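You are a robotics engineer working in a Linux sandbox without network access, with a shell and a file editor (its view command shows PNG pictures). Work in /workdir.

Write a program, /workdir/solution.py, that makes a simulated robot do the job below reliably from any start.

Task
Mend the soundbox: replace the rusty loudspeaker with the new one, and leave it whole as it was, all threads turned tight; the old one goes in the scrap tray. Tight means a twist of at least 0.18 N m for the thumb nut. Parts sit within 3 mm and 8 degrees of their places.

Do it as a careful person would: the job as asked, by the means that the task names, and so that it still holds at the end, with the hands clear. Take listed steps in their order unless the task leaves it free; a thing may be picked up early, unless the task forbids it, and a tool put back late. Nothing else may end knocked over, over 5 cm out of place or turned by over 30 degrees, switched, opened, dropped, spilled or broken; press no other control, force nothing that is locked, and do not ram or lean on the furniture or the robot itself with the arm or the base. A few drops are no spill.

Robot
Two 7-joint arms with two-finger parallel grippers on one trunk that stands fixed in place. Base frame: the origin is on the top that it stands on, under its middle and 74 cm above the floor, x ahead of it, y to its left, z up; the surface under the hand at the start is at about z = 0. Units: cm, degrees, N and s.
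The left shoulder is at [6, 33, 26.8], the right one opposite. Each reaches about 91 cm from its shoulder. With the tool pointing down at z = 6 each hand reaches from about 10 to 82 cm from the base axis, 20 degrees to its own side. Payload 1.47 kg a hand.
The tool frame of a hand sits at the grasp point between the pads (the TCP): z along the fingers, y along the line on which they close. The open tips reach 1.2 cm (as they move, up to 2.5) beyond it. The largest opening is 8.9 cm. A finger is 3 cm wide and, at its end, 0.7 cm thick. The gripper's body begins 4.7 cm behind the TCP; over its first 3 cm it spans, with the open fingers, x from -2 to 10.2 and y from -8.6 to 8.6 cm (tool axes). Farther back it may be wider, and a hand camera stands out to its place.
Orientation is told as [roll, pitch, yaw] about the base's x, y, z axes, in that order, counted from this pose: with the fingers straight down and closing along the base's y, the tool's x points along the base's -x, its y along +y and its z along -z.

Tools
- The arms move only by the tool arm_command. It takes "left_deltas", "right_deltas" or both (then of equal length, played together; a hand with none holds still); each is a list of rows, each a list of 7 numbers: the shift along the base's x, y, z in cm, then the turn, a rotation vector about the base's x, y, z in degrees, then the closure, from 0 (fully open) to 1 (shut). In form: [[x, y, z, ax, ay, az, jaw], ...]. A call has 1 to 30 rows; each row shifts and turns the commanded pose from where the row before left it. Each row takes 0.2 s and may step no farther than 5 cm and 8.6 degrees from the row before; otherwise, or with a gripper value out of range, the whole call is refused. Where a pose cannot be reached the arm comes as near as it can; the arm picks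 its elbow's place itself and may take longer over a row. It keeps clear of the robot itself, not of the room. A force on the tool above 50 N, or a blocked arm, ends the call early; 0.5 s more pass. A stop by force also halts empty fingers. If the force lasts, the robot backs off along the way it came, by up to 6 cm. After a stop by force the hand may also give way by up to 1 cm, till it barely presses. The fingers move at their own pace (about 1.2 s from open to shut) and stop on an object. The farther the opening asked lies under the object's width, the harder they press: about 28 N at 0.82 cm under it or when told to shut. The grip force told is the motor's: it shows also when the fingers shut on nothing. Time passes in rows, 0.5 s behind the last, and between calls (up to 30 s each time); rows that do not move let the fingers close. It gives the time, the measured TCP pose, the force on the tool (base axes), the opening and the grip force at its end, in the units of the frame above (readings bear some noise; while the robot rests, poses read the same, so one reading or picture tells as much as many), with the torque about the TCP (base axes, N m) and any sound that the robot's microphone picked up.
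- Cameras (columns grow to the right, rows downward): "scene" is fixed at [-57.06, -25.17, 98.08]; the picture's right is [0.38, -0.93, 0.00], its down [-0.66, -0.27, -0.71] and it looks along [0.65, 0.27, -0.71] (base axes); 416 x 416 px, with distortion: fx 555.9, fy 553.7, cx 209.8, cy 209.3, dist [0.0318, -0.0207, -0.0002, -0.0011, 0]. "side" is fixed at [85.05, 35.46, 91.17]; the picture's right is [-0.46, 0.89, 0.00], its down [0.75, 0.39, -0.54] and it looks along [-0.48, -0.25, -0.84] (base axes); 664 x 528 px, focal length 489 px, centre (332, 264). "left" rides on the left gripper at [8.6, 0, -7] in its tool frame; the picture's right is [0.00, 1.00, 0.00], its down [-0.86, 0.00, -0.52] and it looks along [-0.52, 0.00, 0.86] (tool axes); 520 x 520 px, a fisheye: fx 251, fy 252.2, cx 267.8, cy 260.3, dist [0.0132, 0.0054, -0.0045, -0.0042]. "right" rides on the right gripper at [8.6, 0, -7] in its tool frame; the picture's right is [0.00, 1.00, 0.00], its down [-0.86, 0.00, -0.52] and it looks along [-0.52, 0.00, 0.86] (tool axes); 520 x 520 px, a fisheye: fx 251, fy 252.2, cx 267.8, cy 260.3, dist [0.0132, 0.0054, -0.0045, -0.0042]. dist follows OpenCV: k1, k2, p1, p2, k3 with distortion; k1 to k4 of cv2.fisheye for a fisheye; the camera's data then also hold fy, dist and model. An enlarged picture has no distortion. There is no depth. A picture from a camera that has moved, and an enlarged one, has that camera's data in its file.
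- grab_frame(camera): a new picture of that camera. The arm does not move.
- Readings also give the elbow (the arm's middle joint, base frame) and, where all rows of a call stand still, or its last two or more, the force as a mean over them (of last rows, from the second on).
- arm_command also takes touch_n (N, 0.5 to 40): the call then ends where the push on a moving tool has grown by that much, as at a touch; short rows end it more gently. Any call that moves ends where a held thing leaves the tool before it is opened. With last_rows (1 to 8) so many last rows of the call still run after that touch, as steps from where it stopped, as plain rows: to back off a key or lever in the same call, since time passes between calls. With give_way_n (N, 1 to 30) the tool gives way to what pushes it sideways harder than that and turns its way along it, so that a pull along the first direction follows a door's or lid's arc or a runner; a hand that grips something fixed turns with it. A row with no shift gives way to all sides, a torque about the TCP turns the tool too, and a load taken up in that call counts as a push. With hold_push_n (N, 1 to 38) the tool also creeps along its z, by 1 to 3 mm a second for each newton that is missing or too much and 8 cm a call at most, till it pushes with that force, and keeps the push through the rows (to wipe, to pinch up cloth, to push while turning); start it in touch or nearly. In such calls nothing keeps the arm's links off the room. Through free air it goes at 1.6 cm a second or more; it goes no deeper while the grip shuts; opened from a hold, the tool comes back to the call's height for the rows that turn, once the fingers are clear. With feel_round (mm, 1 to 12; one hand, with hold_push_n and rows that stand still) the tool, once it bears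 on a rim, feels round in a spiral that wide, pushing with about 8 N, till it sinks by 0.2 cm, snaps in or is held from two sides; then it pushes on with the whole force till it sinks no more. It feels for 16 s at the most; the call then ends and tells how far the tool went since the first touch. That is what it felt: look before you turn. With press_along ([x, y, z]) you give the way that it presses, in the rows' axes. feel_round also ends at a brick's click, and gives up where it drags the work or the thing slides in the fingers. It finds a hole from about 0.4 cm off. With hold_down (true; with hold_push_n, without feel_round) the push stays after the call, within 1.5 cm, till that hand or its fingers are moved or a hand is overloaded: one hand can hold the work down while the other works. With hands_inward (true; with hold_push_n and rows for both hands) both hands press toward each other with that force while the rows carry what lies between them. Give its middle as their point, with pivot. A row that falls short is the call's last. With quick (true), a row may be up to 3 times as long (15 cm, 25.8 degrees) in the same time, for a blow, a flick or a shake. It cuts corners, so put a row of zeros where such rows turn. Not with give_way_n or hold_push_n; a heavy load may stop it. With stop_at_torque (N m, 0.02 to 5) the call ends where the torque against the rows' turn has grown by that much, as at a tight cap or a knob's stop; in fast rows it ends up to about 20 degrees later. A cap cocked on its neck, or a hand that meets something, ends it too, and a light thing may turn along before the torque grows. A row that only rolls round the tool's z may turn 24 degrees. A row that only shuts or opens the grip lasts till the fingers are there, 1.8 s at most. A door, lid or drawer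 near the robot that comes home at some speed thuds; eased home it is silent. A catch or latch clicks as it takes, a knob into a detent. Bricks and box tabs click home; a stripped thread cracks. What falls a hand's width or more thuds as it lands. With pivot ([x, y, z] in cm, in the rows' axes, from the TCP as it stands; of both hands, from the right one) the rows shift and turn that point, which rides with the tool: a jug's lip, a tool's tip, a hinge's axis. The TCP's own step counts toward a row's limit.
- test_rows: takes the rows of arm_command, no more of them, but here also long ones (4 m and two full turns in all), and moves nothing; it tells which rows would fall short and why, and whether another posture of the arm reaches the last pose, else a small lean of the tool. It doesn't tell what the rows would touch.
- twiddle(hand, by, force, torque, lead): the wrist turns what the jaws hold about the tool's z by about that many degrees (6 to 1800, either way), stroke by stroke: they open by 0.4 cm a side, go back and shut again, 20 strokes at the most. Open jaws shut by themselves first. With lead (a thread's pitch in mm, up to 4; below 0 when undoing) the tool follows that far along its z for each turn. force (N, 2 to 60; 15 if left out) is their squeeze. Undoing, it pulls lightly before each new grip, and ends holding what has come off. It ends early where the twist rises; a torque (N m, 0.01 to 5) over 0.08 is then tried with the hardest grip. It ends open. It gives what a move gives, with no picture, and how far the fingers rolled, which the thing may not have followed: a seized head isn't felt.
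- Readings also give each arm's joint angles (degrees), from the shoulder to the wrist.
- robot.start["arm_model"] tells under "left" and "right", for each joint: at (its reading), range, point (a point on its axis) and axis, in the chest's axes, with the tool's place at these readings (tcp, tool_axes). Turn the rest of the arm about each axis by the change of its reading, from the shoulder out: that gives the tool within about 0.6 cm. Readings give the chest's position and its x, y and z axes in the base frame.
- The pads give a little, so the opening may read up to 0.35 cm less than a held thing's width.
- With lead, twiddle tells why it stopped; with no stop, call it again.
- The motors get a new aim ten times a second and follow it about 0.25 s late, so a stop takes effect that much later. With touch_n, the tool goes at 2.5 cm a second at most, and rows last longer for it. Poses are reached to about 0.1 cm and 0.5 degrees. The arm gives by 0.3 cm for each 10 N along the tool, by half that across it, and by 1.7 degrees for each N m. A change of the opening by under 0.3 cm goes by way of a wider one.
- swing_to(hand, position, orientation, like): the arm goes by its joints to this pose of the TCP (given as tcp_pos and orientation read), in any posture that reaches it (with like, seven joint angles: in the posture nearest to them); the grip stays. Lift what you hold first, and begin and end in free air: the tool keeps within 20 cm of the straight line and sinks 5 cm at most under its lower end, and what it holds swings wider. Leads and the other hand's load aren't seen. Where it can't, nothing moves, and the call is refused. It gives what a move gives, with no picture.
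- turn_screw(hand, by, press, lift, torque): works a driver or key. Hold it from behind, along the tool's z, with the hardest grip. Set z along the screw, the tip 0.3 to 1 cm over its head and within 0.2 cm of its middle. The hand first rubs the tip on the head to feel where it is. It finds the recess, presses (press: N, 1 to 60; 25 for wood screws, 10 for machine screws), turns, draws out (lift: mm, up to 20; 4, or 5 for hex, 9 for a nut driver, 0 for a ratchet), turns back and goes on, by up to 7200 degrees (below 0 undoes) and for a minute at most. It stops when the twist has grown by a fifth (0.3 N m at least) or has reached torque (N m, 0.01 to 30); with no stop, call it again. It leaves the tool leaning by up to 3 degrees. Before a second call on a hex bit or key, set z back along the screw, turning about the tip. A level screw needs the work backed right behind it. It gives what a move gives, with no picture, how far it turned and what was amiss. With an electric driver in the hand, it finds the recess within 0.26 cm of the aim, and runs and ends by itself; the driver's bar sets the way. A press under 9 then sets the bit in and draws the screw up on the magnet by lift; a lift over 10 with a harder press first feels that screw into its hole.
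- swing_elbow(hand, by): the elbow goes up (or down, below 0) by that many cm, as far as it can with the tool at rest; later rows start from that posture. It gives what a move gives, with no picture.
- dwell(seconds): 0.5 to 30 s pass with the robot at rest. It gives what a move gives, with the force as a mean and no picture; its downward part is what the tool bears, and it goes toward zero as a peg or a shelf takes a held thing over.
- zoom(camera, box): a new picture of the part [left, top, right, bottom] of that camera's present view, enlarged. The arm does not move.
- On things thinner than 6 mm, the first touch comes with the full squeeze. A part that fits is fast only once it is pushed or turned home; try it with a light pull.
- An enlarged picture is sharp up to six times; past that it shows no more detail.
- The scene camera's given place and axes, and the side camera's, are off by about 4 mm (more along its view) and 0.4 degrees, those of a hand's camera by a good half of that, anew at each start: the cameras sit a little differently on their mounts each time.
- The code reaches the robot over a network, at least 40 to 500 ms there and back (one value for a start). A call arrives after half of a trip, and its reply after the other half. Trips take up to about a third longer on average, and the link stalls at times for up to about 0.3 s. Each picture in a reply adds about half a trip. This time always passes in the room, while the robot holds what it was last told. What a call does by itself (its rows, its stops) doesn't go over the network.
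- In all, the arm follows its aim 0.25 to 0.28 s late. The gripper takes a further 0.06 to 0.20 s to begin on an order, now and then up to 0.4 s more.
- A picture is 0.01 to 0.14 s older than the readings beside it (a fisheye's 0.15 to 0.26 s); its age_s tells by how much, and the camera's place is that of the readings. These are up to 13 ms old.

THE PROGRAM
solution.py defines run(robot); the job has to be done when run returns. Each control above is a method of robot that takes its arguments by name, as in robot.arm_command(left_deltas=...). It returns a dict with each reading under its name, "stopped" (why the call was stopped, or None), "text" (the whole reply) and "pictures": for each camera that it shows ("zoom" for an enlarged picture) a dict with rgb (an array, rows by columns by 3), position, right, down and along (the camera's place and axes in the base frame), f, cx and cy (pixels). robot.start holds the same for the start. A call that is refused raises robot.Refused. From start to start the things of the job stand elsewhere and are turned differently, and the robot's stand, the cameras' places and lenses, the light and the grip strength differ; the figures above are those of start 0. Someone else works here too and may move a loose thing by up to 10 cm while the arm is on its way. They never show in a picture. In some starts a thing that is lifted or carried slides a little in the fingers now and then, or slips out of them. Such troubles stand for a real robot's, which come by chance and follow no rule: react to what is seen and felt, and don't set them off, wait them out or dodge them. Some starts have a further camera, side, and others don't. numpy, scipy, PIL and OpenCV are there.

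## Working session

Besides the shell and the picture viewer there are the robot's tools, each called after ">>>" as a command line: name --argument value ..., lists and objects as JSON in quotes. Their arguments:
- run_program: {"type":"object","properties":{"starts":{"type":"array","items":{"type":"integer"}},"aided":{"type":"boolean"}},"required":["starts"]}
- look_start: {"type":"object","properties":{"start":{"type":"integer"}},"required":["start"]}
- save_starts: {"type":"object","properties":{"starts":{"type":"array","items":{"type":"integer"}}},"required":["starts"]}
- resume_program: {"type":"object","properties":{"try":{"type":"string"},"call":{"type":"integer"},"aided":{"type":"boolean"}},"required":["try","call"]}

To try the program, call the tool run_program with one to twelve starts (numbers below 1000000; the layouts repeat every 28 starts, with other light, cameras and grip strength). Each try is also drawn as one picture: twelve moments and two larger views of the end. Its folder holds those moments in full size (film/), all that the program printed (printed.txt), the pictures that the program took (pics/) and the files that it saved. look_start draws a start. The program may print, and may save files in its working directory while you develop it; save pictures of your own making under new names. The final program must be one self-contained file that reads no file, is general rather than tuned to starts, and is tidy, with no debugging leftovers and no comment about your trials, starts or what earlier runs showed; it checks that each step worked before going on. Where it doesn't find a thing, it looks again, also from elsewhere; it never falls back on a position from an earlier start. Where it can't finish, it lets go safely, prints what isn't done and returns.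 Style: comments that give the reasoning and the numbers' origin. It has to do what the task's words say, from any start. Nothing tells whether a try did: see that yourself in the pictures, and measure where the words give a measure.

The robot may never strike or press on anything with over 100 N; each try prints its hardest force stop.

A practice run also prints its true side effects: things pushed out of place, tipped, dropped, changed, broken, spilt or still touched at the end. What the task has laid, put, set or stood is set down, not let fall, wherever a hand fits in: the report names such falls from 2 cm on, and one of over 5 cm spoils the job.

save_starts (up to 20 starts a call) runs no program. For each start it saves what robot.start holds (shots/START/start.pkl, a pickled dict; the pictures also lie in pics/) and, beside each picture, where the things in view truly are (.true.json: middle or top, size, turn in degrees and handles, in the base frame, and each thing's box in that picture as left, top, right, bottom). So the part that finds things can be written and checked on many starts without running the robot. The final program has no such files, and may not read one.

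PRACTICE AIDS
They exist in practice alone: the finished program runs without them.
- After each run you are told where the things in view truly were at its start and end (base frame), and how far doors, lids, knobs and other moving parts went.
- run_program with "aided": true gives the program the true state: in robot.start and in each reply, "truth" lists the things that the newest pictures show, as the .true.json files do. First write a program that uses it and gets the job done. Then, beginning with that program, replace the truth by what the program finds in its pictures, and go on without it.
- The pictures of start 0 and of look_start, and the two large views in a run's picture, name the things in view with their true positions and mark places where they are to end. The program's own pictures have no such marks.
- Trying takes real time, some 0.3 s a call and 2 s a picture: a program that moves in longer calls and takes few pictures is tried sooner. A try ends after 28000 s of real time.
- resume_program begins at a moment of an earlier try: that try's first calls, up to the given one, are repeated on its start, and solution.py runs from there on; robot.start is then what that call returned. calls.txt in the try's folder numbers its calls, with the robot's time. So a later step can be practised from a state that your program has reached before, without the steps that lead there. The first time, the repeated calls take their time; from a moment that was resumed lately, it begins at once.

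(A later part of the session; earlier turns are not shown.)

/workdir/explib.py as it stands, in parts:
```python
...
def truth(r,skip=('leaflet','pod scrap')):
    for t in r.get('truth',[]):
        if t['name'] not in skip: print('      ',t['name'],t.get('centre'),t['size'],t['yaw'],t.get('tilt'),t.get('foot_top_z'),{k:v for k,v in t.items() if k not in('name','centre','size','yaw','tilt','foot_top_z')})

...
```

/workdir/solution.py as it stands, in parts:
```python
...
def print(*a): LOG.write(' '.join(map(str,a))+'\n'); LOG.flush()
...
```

>>> run_program --starts '[3,5,8,10,11,12,14,16,18,20]' --aided true

```text
start 3: the program ran to its end; ended at 47 s after 80 calls; force stops 0; side effects: none; picture: runs/012_start3/film.png
truly, at the start (base frame, cm): speaker panel middle [26.2, 18.1, 4.5], turned -83.0 degrees; new loudspeaker middle [56.2, 24.2, 2.0], turned -22.0 degrees; rear cover middle [26.2, 18.1, 5.7], turned -83.0 degrees; thumb nut middle [25.5, 24.0, 8.0], turned -83.0 degrees; thumb nut middle [26.9, 12.3, 8.0], turned -83.0 degrees; pod scrap top [16.3, -9.4, 0.4], turned -145.0 degrees; leaflet middle [50.7, -9.2, 13.3], turned -131.0 degrees; spares board middle [56.3, 36.2, 0.8], turned -124.0 degrees
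truly, at the end (base frame, cm): speaker panel middle [26.2, 18.1, 4.5], turned -83.0 degrees; new loudspeaker middle [56.2, 24.2, 2.0], turned -22.0 degrees; rear cover middle [26.2, 18.1, 5.7], turned -83.0 degrees; thumb nut middle [25.5, 24.0, 8.0], turned -83.0 degrees; thumb nut middle [26.9, 12.3, 8.0], turned -83.0 degrees; pod scrap top [16.3, -9.4, 0.4], turned -145.0 degrees; leaflet middle [50.7, -9.2, 13.3], turned -131.0 degrees; scrap tray middle [16.3, -9.4, 1.5], turned -145.0 degrees

start 5: the program ran to its end; ended at 23 s after 80 calls; force stops 1, the hardest at 82 N; side effects: none; picture: runs/012_start5/film.png
truly, at the start (base frame, cm): speaker panel middle [24.7, 20.2, 4.5], turned -153.0 degrees; new loudspeaker middle [50.4, 26.2, 1.6], turned 65.0 degrees; rear cover middle [24.7, 20.2, 5.7], turned -153.0 degrees; thumb nut middle [29.9, 22.8, 8.0], turned -153.0 degrees; thumb nut middle [19.4, 17.5, 8.0], turned -153.0 degrees; pod scrap top [11.9, -9.7, 0.4], turned -134.0 degrees; leaflet middle [52.7, 2.9, 13.3], turned -129.0 degrees; spares board middle [46.1, 37.9, 0.8], turned -130.0 degrees; scrap tray middle [11.9, -9.7, 1.5], turned -134.0 degrees
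truly, at the end (base frame, cm): speaker panel middle [24.7, 20.2, 4.5], turned -153.0 degrees; new loudspeaker middle [50.4, 26.2, 1.6], turned 65.0 degrees; rear cover middle [24.7, 20.2, 5.7], turned -153.0 degrees; thumb nut middle [29.9, 22.8, 8.0], turned -153.0 degrees; thumb nut middle [19.4, 17.5, 8.0], turned -153.0 degrees; pod scrap top [11.9, -9.7, 0.4], turned -134.0 degrees; leaflet middle [52.7, 2.9, 13.3], turned -129.0 degrees; scrap tray middle [11.9, -9.7, 1.5], turned -134.0 degrees

start 8: the program ran to its end; ended at 39 s after 80 calls; force stops 0; side effects: none; picture: runs/012_start8/film.png
truly, at the start (base frame, cm): speaker panel middle [34.7, 17.4, 4.5], turned -137.0 degrees; new loudspeaker middle [47.2, 10.9, 1.6], turned -145.0 degrees; rear cover middle [34.7, 17.4, 5.7], turned -137.0 degrees; thumb nut middle [39.0, 21.4, 8.0], turned -137.0 degrees; thumb nut middle [30.4, 13.4, 8.0], turned -137.0 degrees; pod scrap top [18.3, -9.2, 0.4], turned -155.0 degrees; leaflet middle [54.2, -8.8, 13.3], turned -136.0 degrees; spares board middle [51.5, 33.9, 0.8], turned -136.0 degrees; scrap tray middle [18.3, -9.2, 1.5], turned -155.0 degrees
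truly, at the end (base frame, cm): speaker panel middle [34.7, 17.4, 4.5], turned -137.0 degrees; new loudspeaker middle [47.2, 10.9, 1.6], turned -145.0 degrees; rear cover middle [34.7, 17.4, 5.7], turned -137.0 degrees; thumb nut middle [39.0, 21.4, 8.0], turned -137.0 degrees; thumb nut middle [30.4, 13.4, 8.0], turned -137.0 degrees; pod scrap top [18.3, -9.2, 0.4], turned -155.0 degrees; leaflet middle [54.2, -8.8, 13.3], turned -136.0 degrees; scrap tray middle [18.3, -9.2, 1.5], turned -155.0 degrees

start 10: the program ran to its end; ended at 33 s after 80 calls; force stops 0; side effects: none; picture: runs/012_start10/film.png
truly, at the start (base frame, cm): speaker panel middle [38.1, 16.0, 4.5], turned -62.0 degrees; new loudspeaker middle [39.5, 41.0, 2.0], turned -98.0 degrees; rear cover middle [38.1, 16.0, 5.7], turned -62.0 degrees; thumb nut middle [35.3, 21.2, 8.0], turned -62.0 degrees; thumb nut middle [40.9, 10.8, 8.0], turned -62.0 degrees; pod scrap top [48.1, -15.2, 0.4], turned -120.0 degrees; leaflet middle [61.7, 24.8, 13.3], turned -92.0 degrees; scrap tray middle [48.1, -15.2, 1.5], turned -120.0 degrees; spares board middle [33.1, 45.8, 0.8], turned -108.0 degrees
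truly, at the end (base frame, cm): speaker panel middle [38.1, 16.0, 4.5], turned -62.0 degrees; new loudspeaker middle [39.5, 41.0, 2.0], turned -98.0 degrees; rear cover middle [38.1, 16.0, 5.7], turned -62.0 degrees; thumb nut middle [35.3, 21.2, 8.0], turned -62.0 degrees; thumb nut middle [40.9, 10.8, 8.0], turned -62.0 degrees; pod scrap top [48.1, -15.2, 0.4], turned -120.0 degrees; scrap tray middle [48.1, -15.2, 1.5], turned -120.0 degrees

start 11: the program ran to its end; ended at 40 s after 80 calls; force stops 1, the hardest at 72 N; side effects: none; picture: runs/012_start11/film.png
truly, at the start (base frame, cm): speaker panel middle [22.2, 20.2, 4.5], turned -166.0 degrees; new loudspeaker middle [46.2, 43.4, 3.2], turned -171.0 degrees; rear cover middle [22.2, 20.2, 5.7], turned -166.0 degrees; thumb nut middle [27.9, 21.6, 8.0], turned -166.0 degrees; thumb nut middle [16.5, 18.7, 8.0], turned -166.0 degrees; pod scrap top [10.1, -10.0, 0.4], turned -137.0 degrees; leaflet middle [50.6, 6.6, 13.3], turned -131.0 degrees; spares board middle [42.7, 42.1, 0.8], turned -146.0 degrees
truly, at the end (base frame, cm): speaker panel middle [22.2, 20.2, 4.5], turned -166.0 degrees; new loudspeaker middle [46.2, 43.4, 3.2], turned -171.0 degrees; rear cover middle [22.2, 20.2, 5.7], turned -166.0 degrees; thumb nut middle [27.9, 21.6, 8.0], turned -166.0 degrees; thumb nut middle [16.5, 18.7, 8.0], turned -166.0 degrees; pod scrap top [10.1, -10.0, 0.4], turned -137.0 degrees; leaflet middle [50.6, 6.6, 13.3], turned -131.0 degrees; scrap tray middle [10.1, -10.0, 1.5], turned -137.0 degrees

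start 12: the program ran to its end; ended at 31 s after 80 calls; force stops 0; side effects: none; picture: runs/012_start12/film.png
truly, at the start (base frame, cm): speaker panel middle [19.3, -13.2, 4.5], turned -54.0 degrees; new loudspeaker middle [25.6, 21.3, 2.8], turned -110.0 degrees; rear cover middle [19.3, -13.2, 5.7], turned -54.0 degrees; thumb nut middle [15.8, -8.4, 8.0], turned -54.0 degrees; thumb nut middle [22.8, -17.9, 8.0], turned -54.0 degrees; pod scrap top [25.1, -47.2, 0.4], turned -109.0 degrees; leaflet middle [50.9, -8.2, 13.3], turned -94.0 degrees; scrap tray middle [25.1, -47.2, 1.5], turned -109.0 degrees; spares board middle [22.0, 16.0, 0.8], turned -117.0 degrees
truly, at the end (base frame, cm): speaker panel middle [19.3, -13.2, 4.5], turned -54.0 degrees; new loudspeaker middle [25.6, 21.3, 2.8], turned -110.0 degrees; rear cover middle [19.3, -13.2, 5.7], turned -54.0 degrees; thumb nut middle [15.8, -8.4, 8.0], turned -54.0 degrees; thumb nut middle [22.8, -17.9, 8.0], turned -54.0 degrees; pod scrap top [25.1, -47.2, 0.4], turned -109.0 degrees; leaflet middle [50.9, -8.2, 13.3], turned -94.0 degrees; spares board middle [22.0, 16.0, 0.8], turned -117.0 degrees; scrap tray middle [25.1, -47.2, 1.5], turned -109.0 degrees

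start 14: the program ran to its end; ended at 26 s after 80 calls; force stops 1, the hardest at 62 N; side effects: none; picture: runs/012_start14/film.png
truly, at the start (base frame, cm): speaker panel middle [21.3, 18.9, 4.5], turned -158.0 degrees; new loudspeaker middle [50.2, 29.5, 2.1], turned -156.0 degrees; rear cover middle [21.3, 18.9, 5.7], turned -158.0 degrees; thumb nut middle [26.7, 21.1, 8.0], turned -158.0 degrees; thumb nut middle [15.8, 16.6, 8.0], turned -158.0 degrees; pod scrap top [12.0, -13.2, 0.4], turned -155.0 degrees; leaflet middle [48.7, 3.7, 13.3], turned -136.0 degrees; spares board middle [45.1, 37.7, 0.8], turned -105.0 degrees
truly, at the end (base frame, cm): speaker panel middle [21.3, 18.9, 4.5], turned -158.0 degrees; new loudspeaker middle [50.2, 29.5, 2.1], turned -156.0 degrees; rear cover middle [21.3, 18.9, 5.7], turned -158.0 degrees; thumb nut middle [26.7, 21.1, 8.0], turned -158.0 degrees; thumb nut middle [15.8, 16.6, 8.0], turned -158.0 degrees; pod scrap top [12.0, -13.2, 0.4], turned -155.0 degrees; leaflet middle [48.7, 3.7, 13.3], turned -136.0 degrees; scrap tray middle [12.0, -13.2, 1.5], turned -155.0 degrees

start 16: the program ran to its end; ended at 29 s after 80 calls; force stops 0; side effects: none; picture: runs/012_start16/film.png
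truly, at the start (base frame, cm): speaker panel middle [42.1, 7.2, 4.5], turned -135.0 degrees; new loudspeaker middle [58.5, 31.0, 1.6], turned 40.0 degrees; rear cover middle [42.1, 7.2, 5.7], turned -135.0 degrees; thumb nut middle [46.2, 11.4, 8.0], turned -135.0 degrees; thumb nut middle [38.0, 3.0, 8.0], turned -135.0 degrees; pod scrap top [21.3, -7.4, 0.4], turned -144.0 degrees; spares board middle [42.4, 33.3, 0.8], turned -107.0 degrees; leaflet middle [56.0, -5.9, 13.3], turned -133.0 degrees; scrap tray middle [21.3, -7.4, 1.5], turned -144.0 degrees
truly, at the end (base frame, cm): speaker panel middle [42.1, 7.2, 4.5], turned -135.0 degrees; new loudspeaker middle [58.5, 31.0, 1.6], turned 40.0 degrees; rear cover middle [42.1, 7.2, 5.7], turned -135.0 degrees; thumb nut middle [46.2, 11.4, 8.0], turned -135.0 degrees; thumb nut middle [38.0, 3.0, 8.0], turned -135.0 degrees; pod scrap top [21.3, -7.4, 0.4], turned -144.0 degrees; scrap tray middle [21.3, -7.4, 1.5], turned -144.0 degrees; leaflet middle [56.0, -5.9, 13.3], turned -133.0 degrees

start 18: the program ran to its end; ended at 28 s after 80 calls; force stops 0; side effects: none; picture: runs/012_start18/film.png
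truly, at the start (base frame, cm): speaker panel middle [16.0, -10.3, 4.5], turned -89.0 degrees; new loudspeaker middle [21.4, 15.6, 2.6], turned -91.0 degrees; rear cover middle [16.0, -10.3, 5.7], turned -89.0 degrees; thumb nut middle [15.9, -4.4, 8.0], turned -89.0 degrees; thumb nut middle [16.1, -16.2, 8.0], turned -89.0 degrees; pod scrap top [37.3, -35.2, 0.4], turned -109.0 degrees; leaflet middle [47.8, 6.0, 13.3], turned -96.0 degrees; scrap tray middle [37.3, -35.2, 1.5], turned -109.0 degrees
truly, at the end (base frame, cm): speaker panel middle [16.0, -10.3, 4.5], turned -89.0 degrees; new loudspeaker middle [21.4, 15.6, 2.6], turned -91.0 degrees; rear cover middle [16.0, -10.3, 5.7], turned -89.0 degrees; thumb nut middle [15.9, -4.4, 8.0], turned -89.0 degrees; thumb nut middle [16.1, -16.2, 8.0], turned -89.0 degrees; pod scrap top [37.3, -35.2, 0.4], turned -109.0 degrees; leaflet middle [47.8, 6.0, 13.3], turned -96.0 degrees; scrap tray middle [37.3, -35.2, 1.5], turned -109.0 degrees

start 20: the program ran to its end; ended at 31 s after 80 calls; force stops 0; side effects: none; picture: runs/012_start20/film.png
truly, at the start (base frame, cm): speaker panel middle [15.4, -11.9, 4.5], turned -94.0 degrees; new loudspeaker middle [15.7, 19.6, 2.5], turned -169.0 degrees; rear cover middle [15.4, -11.9, 5.7], turned -94.0 degrees; thumb nut middle [15.8, -6.0, 8.0], turned -94.0 degrees; thumb nut middle [15.0, -17.8, 8.0], turned -94.0 degrees; pod scrap top [22.0, -47.4, 0.4], turned -60.0 degrees; leaflet middle [39.5, -3.7, 13.3], turned -84.0 degrees; scrap tray middle [22.0, -47.4, 1.5], turned -60.0 degrees; spares board middle [11.9, 12.6, 0.8], turned -104.0 degrees
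truly, at the end (base frame, cm): speaker panel middle [15.4, -11.9, 4.5], turned -94.0 degrees; new loudspeaker middle [15.7, 19.6, 2.5], turned -169.0 degrees; rear cover middle [15.4, -11.9, 5.7], turned -94.0 degrees; thumb nut middle [15.8, -6.0, 8.0], turned -94.0 degrees; thumb nut middle [15.0, -17.8, 8.0], turned -94.0 degrees; pod scrap top [22.0, -47.4, 0.4], turned -60.0 degrees; leaflet middle [39.5, -3.7, 13.3], turned -84.0 degrees; spares board middle [11.9, 12.6, 0.8], turned -104.0 degrees
```

```bash
cd /workdir; for d in runs/012_*; do echo $d $(grep TEST $d/log.txt | grep left | cut -d' ' -f3-) '||' $(grep TEST $d/log.txt | grep right | cut -d' ' -f3-); done; grep -v TEST runs/012_start18/log.txt | cut -c1-130; grep -h '>>' runs/012_*/log.txt | sort | uniq -c
```

```text
runs/012_start10 panel 36 ....... nutA 41 ....... nutB 32 ....... new 34 ....... tray 64 ....... || panel 59 ....... nutA 56 ....... nutB 62 ....... new 81 SSSSSSS tray 46 .......
runs/012_start11 panel 21 ....... nutA 18 ....... nutB 25 ....... new 42 ....... tray 43 ....... || panel 56 .....O. nutA 53 OOOOOOO nutB 59 ....... new 86 SSSSSSS tray 23 .......
runs/012_start12 panel 48 ....... nutA 54 ....... nutB 43 ....... new 23 ....... tray 82 OOOOOOO || panel 24 ....... nutA 23 ....... nutB 26 ....... new 58 ....... tray 24 .......
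runs/012_start14 panel 21 ....... nutA 19 ....... nutB 24 ....... new 44 ....... tray 47 O.O.O.. || panel 54 .....O. nutA 51 ..O.OOO nutB 58 ....... new 77 SSSSSSS tray 21 .......
runs/012_start16 panel 44 ....... nutA 44 ....... nutB 46 ....... new 53 ....... tray 43 ....... || panel 54 ....... nutA 48 ....... nutB 60 ....... new 83 SSSSSSS tray 30 .......
runs/012_start18 panel 44 ....... nutA 50 OOO.O.. nutB 39 ....... new 23 ....... tray 75 SSSSSSS || panel 25 ....... nutA 20 ....... nutB 30 ....... new 51 ....... tray 31 .......
runs/012_start20 panel 46 O.....B nutA 52 OOO.O.O nutB 40 ....... new 17 JJJJJBB tray 82 OOOOOOO || panel 23 ....... nutA 18 ....... nutB 29 ....... new 53 OOOOOOO tray 22 .......
runs/012_start3 panel 25 ....... nutA 29 ....... nutB 21 ....... new 51 ....... tray 44 ....... || panel 55 ....... nutA 50 ....... nutB 60 ....... new 76 SSSSSSS tray 26 .......
runs/012_start5 panel 23 ....... nutA 21 ....... nutB 26 ....... new 45 ....... tray 43 ....... || panel 56 ....... nutA 52 .....O. nutB 61 ....... new 74 SSSSSSS tray 24 .......
runs/012_start8 panel 33 ....... nutA 31 ....... nutB 35 ....... new 47 ....... tray 44 ....... || panel 58 ....... nutA 52 ....... nutB 64 ....... new 60 ....... tray 27 .......
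 t 1.6 [46.1, -3.33, 37.92] [0.0, 0.0, -0.1] F [-0.1, -0.1, 0.0] T [0.01, 0.03, 0.02] gap 8.89 0.1 j7 -135.8 stop 
 t 1.6 [39.28, -50.62, 38.06] [0.0, 0.0, 0.0] F [0.4, 1.2, 0.0] T [0.02, 0.01, 0.01] gap 8.85 0.2 j7 141.9 stop 
 t 4.1 [27.73, -22.87, 40.02] [0.0, 0.0, 95.3] F [0.0, 0.0, 0.3] T [-0.01, -0.01, 0.01] gap 8.85 0.1 j7 107.2 stop 
    [20.3, -43.4, 2.5, 124.3, 1.8, 99.0, 107.2] [-9.44, -38.46, 51.92]
 t 9.7 [27.77, 22.84, 40.01] [-0.1, 0.2, -95.0] F [-0.3, 0.1, -0.3] T [0.0, 0.0, 0.0] gap 8.89 0.1 j7 107.3 stop 
    [20.0, -43.2, 2.8, 124.2, 1.8, 99.1, 107.3] [-9.14, 38.34, 51.97]
 t 13.2 [27.66, -36.82, 44.94] [-0.2, 0.1, 169.7] F [-0.1, 0.1, 0.0] T [0.0, -0.01, -0.04] gap 8.85 0.2 j7 0.5 stop 
    [-9.5, -42.7, -0.3, 115.1, 0.0, 107.4, 0.5] [-9.67, -30.37, 51.92]
 t 16.0 [32.22, 14.61, 29.96] [0.0, -0.1, 145.0] F [-0.4, -0.3, 0.1] T [0.03, 0.02, -0.04] gap 8.89 0.1 j7 6.1 stop 
    [49.3, -31.8, -11.1, 133.7, -5.9, 77.8, 6.1] [-0.23, 42.0, 54.32]
 t 22.2 [27.68, 36.91, 45.0] [0.3, 0.1, -169.8] F [0.3, -0.5, -0.3] T [0.04, -0.03, 0.01] gap 8.89 0.0 j7 0.2 stop 
    [-9.7, -42.5, -0.4, 114.9, 0.0, 107.5, 0.2] [-9.99, 30.37, 51.93]
 t 23.7 [32.18, -14.62, 29.96] [0.1, 0.0, -144.9] F [-0.5, -0.1, 0.2] T [0.04, 0.01, -0.02] gap 8.85 0.2 j7 -4.0 stop 
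    [25.6, -31.6, 7.5, 133.9, 3.9, 77.5, -4.0] [-4.09, -37.1, 54.33]
      2     >> ['hardest press of base, trunk or arm so far: 48 N']
      4     >> ['hardest press of base, trunk or arm so far: 59 N']
      8     >> ['head pan, tilt: [9.7, 56.8]']
      1     >> ['the left forearm leant on something, up to 38 N']
      1     >> ['the left forearm leant on something, up to 49 N', 'hardest press of base, trunk or arm so far: 48 N']
      1     >> ['the left forearm leant on something, up to 60 N', 'hardest press of base, trunk or arm so far: 59 N']
      1     >> ['the left forearm leant on something, up to 8 N']
```

```bash
cd /workdir; for s in 5 11 14; do grep -v TEST runs/012_start$s/log.txt | grep -n "stop stop" | cut -c1-200; done; grep -n -B2 "leant" runs/012_start*/log.txt | cut -c1-170 | grep -v '\-\-' | grep -v "head pan" | head -20
cat > ortho.py <<'E'
import numpy as np,cv2,json,glob,sys
def load(f):
    p=json.load(open(f[:-4]+'.json')); p={k:(np.array(v) if isinstance(v,list) else v) for k,v in p.items()}; p['rgb']=cv2.imread(f)[:,:,::-1].copy(); return p
def proj(p,P):
    d=P-p['position']; x,y,z=d@p['right'],d@p['down'],d@p['along']; fy=p.get('fy',p['f'])
    if p.get('model')=='fisheye':
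        r=np.hypot(x,y)+1e-9; t=np.arctan2(r,z); k=p['dist']; td=t*(1+k[0]*t**2+k[1]*t**4+k[2]*t**6+k[3]*t**8); td=np.where(t<1.15,td,9)
        return p['cx']+p['f']*td*x/r,p['cy']+fy*td*y/r
    z=np.maximum(z,1e-3); return p['cx']+p['f']*x/z,p['cy']+fy*y/z
if __name__=='__main__':
    X,Y=np.meshgrid(np.arange(90,-30,-.5),np.arange(80,-80,-.5),indexing='ij'); P=np.stack([X,Y,0*X],-1); ims=[]
    for s in sys.argv[1:]:
        d=f'runs/012_start{s}/pics'; row=[]
        for c in('left','right'):
            p=load(sorted(glob.glob(f'{d}/*_{c}.png'))[-1]); u,v=proj(p,P)
            im=cv2.remap(p['rgb'][:,:,::-1].copy(),u.astype('f4'),v.astype('f4'),cv2.INTER_LINEAR)
            for y in(33,0,-33): cv2.circle(im,(int((80-y)*2),int((90-(6 if y else 0))*2)),12 if y else 6,(0,0,255),1)
            for g in range(0,90,20): cv2.line(im,(0,(90-g)*2),(8,(90-g)*2),(0,255,255))
            cv2.putText(im,s,(5,15),0,.5,(0,255,255)); row.append(im)
        ims.append(np.vstack(row))
    cv2.imwrite('v/a.png',np.vstack([np.hstack(ims[:5]),np.hstack(ims[5:])]))
E
python3 ortho.py 3 5 8 10 11 12 14 16 18 20
```

```text
7: t 11.3 [27.62, -30.81, 42.32] [-0.5, 1.5, 140.2] F [0.1, 0.7, 1.2] T [-0.01, -0.04, -0.02] gap 8.89 0.1 j7 43.4 stop stopped (right hand): the force on the tool passed its limit at 82 N (the readin
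7: t 13.2 [27.58, -30.87, 42.2] [-0.2, 1.5, 140.4] F [-0.8, 0.2, -1.7] T [-0.02, 0.03, 0.0] gap 8.89 0.1 j7 42.8 stop stopped (right hand): the force on the tool passed its limit at 72 N (the readings
7: t 12.0 [27.69, -30.68, 42.23] [-0.2, 1.3, 140.2] F [-0.8, 0.0, 0.3] T [-0.01, -0.05, -0.03] gap 8.89 0.1 j7 43.9 stop stopped (right hand): the force on the tool passed its limit at 62 N (the readi
runs/012_start12/log.txt-4-    [20.5, -43.2, 2.6, 124.3, 1.6, 99.0, 107.6] [-9.5, -38.58, 51.68]
runs/012_start12/log.txt-5- t 10.6 [29.06, 21.54, 40.22] [-0.7, 0.9, -110.9] F [0.0, -0.5, -0.3] T [-0.02, 0.04, -0.01] gap 8.86 0.0 j7 90.7 stop stopped (left hand): the
runs/012_start12/log.txt:6:    >> ['the left forearm leant on something, up to 60 N', 'hardest press of base, trunk or arm so far: 59 N']
runs/012_start20/log.txt-4-    [20.4, -43.3, 2.4, 124.3, 1.9, 98.9, 107.1] [-9.46, -38.63, 51.7]
runs/012_start20/log.txt-5- t 9.0 [30.02, 19.75, 40.87] [-0.6, 0.5, -132.1] F [-0.4, 0.6, -1.1] T [0.01, 0.01, -0.01] gap 8.89 0.2 j7 74.6 stop stopped (left hand): the a
runs/012_start20/log.txt:6:    >> ['the left forearm leant on something, up to 38 N']
runs/012_start20/log.txt-7-    [23.7, -36.1, 3.5, 118.7, 1.4, 97.7, 74.6] [-6.19, 37.81, 53.54]
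runs/012_start20/log.txt-8- t 12.7 [27.65, -36.84, 45.01] [0.1, -0.1, 169.9] F [0.5, 1.1, 1.0] T [-0.01, 0.04, 0.01] gap 8.86 0.0 j7 0.3 stop 
runs/012_start20/log.txt:9:    >> ['the left forearm leant on something, up to 8 N']
runs/012_start20/log.txt-10-    [-9.6, -42.4, -0.2, 114.8, -0.2, 107.7, 0.3] [-9.46, -30.38, 52.31]
runs/012_start20/log.txt-11- t 14.7 [30.24, 19.73, 40.78] [-0.4, 0.6, -133.7] F [0.2, -1.2, 0.2] T [-0.01, 0.01, 0.02] gap 8.89 0.1 j7 70.8 stop stopped (left hand): the 
runs/012_start20/log.txt:12:    >> ['the left forearm leant on something, up to 49 N', 'hardest press of base, trunk or arm so far: 48 N']grep: warning: stray \ before -
```

View /workdir/v/a.png

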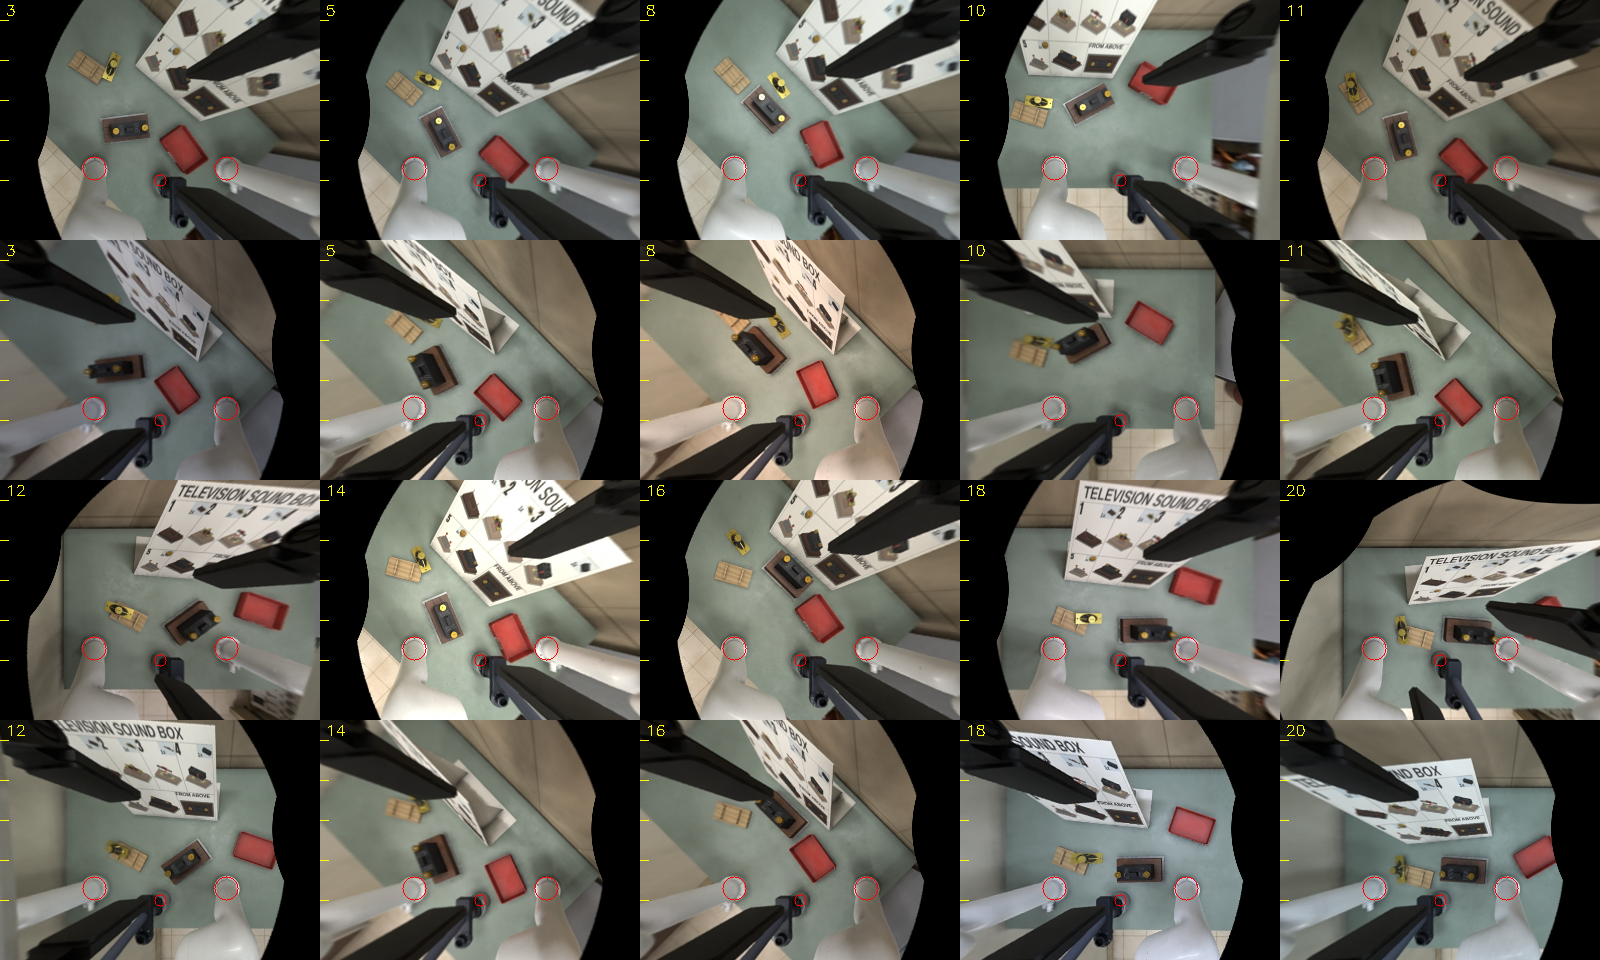

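```bash
cd /workdir
python3 - <<'E'
import pickle,numpy as np,json,glob,re
from scipy.spatial.transform import Rotation as Rot
np.set_printoptions(precision=3,suppress=True,linewidth=150)
R0=np.diag([-1.,1,-1])
def rel(p,pos,ori):
    R=Rot.from_euler('xyz',ori,degrees=True).as_matrix()@R0
    C=np.array([p['right'],p['down'],p['along']]).T
    N=np.array([[0,1,0],[-.8558,0,-.5173],[-.5173,0,.8558]]).T
    return R.T@(np.array(p['position'])-pos), Rot.from_matrix(R.T@C@N.T).as_rotvec(degrees=True)
for s in range(6):
    st=pickle.load(open(f'shots/{s}/start.pkl','rb'))
    for h in('left','right'):
        p=st['pictures'][h]; print(s,h,*rel(p,st[h+'_tcp_pos'],st[h+'_orientation']),p['f'],p['cx'],p['cy'],p['rgb'].shape)
for f,pos,ori in [('009_start0/pics/123',[63.27,40.38,16.31],[-0.1,0.0,-136.1]),('009_start0/pics/125',[61.75,35.97,13.23],[-0.1,0.1,134.0]),('009_start0/pics/127',[62.47,37.52,13.38],[0.2,0.0,179.1]),('009_start0/pics/129',[60.22,39.98,13.26],[0.0,0.2,-91.0]),('009_start0/pics/117',[40.45,12.31,15.06],[0.0,0.4,166.7]),('008_start0/pics/087',[35.88,13.26,16.1],[0.1,0.1,-13.2])]:
    p=json.load(open(f'runs/{f}_zoom.json')); print(f,*rel(p,pos,ori),p['f'],p['cx'],p['cy'])
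print(sorted({(p['rgb'].shape,p.get('model'),round(p['f'],-1)) for s in range(28) for h,p in pickle.load(open(f'shots/{s}/start.pkl','rb'))['pictures'].items() if h in('left','right')}))
E
```

```text
0 left [ 8.49 -0.13 -7.08] [-0.015  0.008 -0.087] 251.0 267.8 260.3 (520, 520, 3)
0 right [ 8.58  0.03 -7.03] [-0.002 -0.005 -0.084] 251.0 267.8 260.3 (520, 520, 3)
1 left [ 8.68  0.   -7.06] [0.051 0.013 0.017] 251.0 267.8 260.3 (520, 520, 3)
1 right [ 8.59  0.05 -6.96] [ 0.051 -0.041  0.005] 251.0 267.8 260.3 (520, 520, 3)
2 left [ 8.62  0.12 -7.07] [-0.048 -0.029 -0.116] 251.0 267.8 260.3 (520, 520, 3)
2 right [ 8.53 -0.02 -7.  ] [-0.083  0.008 -0.056] 251.0 267.8 260.3 (520, 520, 3)
3 left [ 8.49 -0.11 -7.08] [0.058 0.008 0.081] 251.0 267.8 260.3 (520, 520, 3)
3 right [ 8.6   0.02 -7.02] [ 0.062 -0.     0.045] 251.0 267.8 260.3 (520, 520, 3)
4 left [ 8.41  0.   -7.06] [0.044 0.046 0.074] 251.0 267.8 260.3 (520, 520, 3)
4 right [ 8.58 -0.01 -7.01] [0.041 0.008 0.063] 251.0 267.8 260.3 (520, 520, 3)
5 left [ 8.55 -0.13 -7.07] [0.028 0.083 0.063] 251.0 267.8 260.3 (520, 520, 3)
5 right [ 8.6   0.03 -7.02] [0.018 0.108 0.061] 251.0 267.8 260.3 (520, 520, 3)
009_start0/pics/123 [ 8.539  0.1   -7.06 ] [-0.029  0.068 -0.124] 474.3 260.7 266.9
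009_start0/pics/125 [ 8.69  -0.015 -7.105] [ 0.043 -0.008 -0.251] 474.3 260.7 266.9
009_start0/pics/127 [ 8.652  0.079 -7.03 ] [ 0.085 -0.008  0.022] 474.3 260.7 266.9
009_start0/pics/129 [ 8.447  0.083 -7.041] [-0.007  0.102  0.062] 474.3 260.7 266.9
009_start0/pics/117 [ 8.659  0.082 -7.07 ] [-0.013  0.064 -0.152] 474.3 260.7 266.9
008_start0/pics/087 [ 8.472 -0.092 -7.065] [ 0.022 -0.008 -0.026] 474.3 260.7 266.9
[((520, 520, 3), 'fisheye', 250.0)]
```

```bash
cd /workdir && ls && cat explib.py
```

```text
explib.py
ls_truth.py
mont.py
ortho.py
pics
runs
shots
solution.py
start0
tile.py
v
import numpy as np, cv2, math
from scipy.spatial.transform import Rotation as Rot
R0=np.diag([-1.,1,-1])
class B:
    def __init__(s,robot,hand='left'):
        s.r=robot; s.h=hand; s.last=robot.start; s.jaw=0
    def pos(s): return np.array(s.last[s.h+'_tcp_pos'])
    def rot(s): return Rot.from_euler('xyz',s.last[s.h+'_orientation'],degrees=True)
    def show(s,tag=''):
        l=s.last;h=s.h
        print(tag,'t',l['time'],l[h+'_tcp_pos'],l[h+'_orientation'],'F',l[h+'_wrist_force'],'T',l[h+'_torque'],'gap',l[h+'_finger_gap'],l[h+'_grip_force'],'j7',l[h+'_joint angles'][6],'stop',(l['stopped'] or '')[:150])
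        known=('stops so far','stopped','time','left_','right_','chest','left joints','right joints')
        ex=[x for x in l['text'].split('\n') if not x.startswith(known)]
        if ex: print('    >>',ex)
    def rows(s,rows,tag='',**k):
        s.last=s.r.arm_command(**{s.h+'_deltas':[[float(x) for x in r] for r in rows]},**k); s.show(tag); return s.last
    def move(s,p,rpy=None,jaw=None,step=3.,tag='',**k):
        if jaw is not None: s.jaw=jaw
        d=np.array(p,float)-s.pos()
        rv=np.zeros(3) if rpy is None else (Rot.from_euler('xyz',rpy,degrees=True)*s.rot().inv()).as_rotvec(degrees=True)
        n=int(max(1,math.ceil(np.linalg.norm(d)/step),math.ceil(np.linalg.norm(rv)/8)))
        n=min(n,30)
        return s.rows([[*(d/n),*(rv/n),s.jaw]]*n,tag,**k)
    def grip(s,jaw,tag=''):
        s.jaw=jaw; return s.rows([[0,0,0,0,0,0,jaw]],tag)
    def swing(s,p,rpy,tag='',**k):
        s.last=s.r.swing_to(hand=s.h,position=[float(x) for x in p],orientation=[float(x) for x in rpy],**k); s.show(tag)
    def twiddle(s,tag='',**k):
        s.last=s.r.twiddle(hand=s.h,**k); s.show(tag)
    def pic(s):
        r=s.r.grab_frame(camera=s.h); return r
    def zoom(s,box,cam=None):
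        return s.r.zoom(camera=cam or s.h,box=[float(x) for x in box])
    def zoom_at(s,cam,P,half):
        if not hasattr(s,'cams'): s.cams={}
        if cam not in s.cams: s.cams[cam]=s.r.grab_frame(camera=cam)['pictures'][cam]
        p=s.cams[cam]
        d=np.array(P)-p['position']; z=d@p['along']
        u=p['cx']+p['f']*(d@p['right'])/z; v=p['cy']+p['f']*(d@p['down'])/z; h=half*p['f']/z
        return s.zoom([u-h,v-h,u+h,v+h],cam)
def truth(r,skip=('leaflet','pod scrap')):
    for t in r.get('truth',[]):
        if t['name'] not in skip: print('      ',t['name'],t.get('centre'),t['size'],t['yaw'],t.get('tilt'),t.get('foot_top_z'),{k:v for k,v in t.items() if k not in('name','centre','size','yaw','tilt','foot_top_z')})

SK=('leaflet','pod scrap','new loudspeaker','spares board','scrap tray','thumb nut')
def look(b,P,yaw,h=16):
    c,s=math.cos(math.radians(yaw)),math.sin(math.radians(yaw))
    off=0.604*(h+7)-8.6
    b.move([P[0]-c*off,P[1]-s*off,P[2]+h],[0,0,yaw])
```

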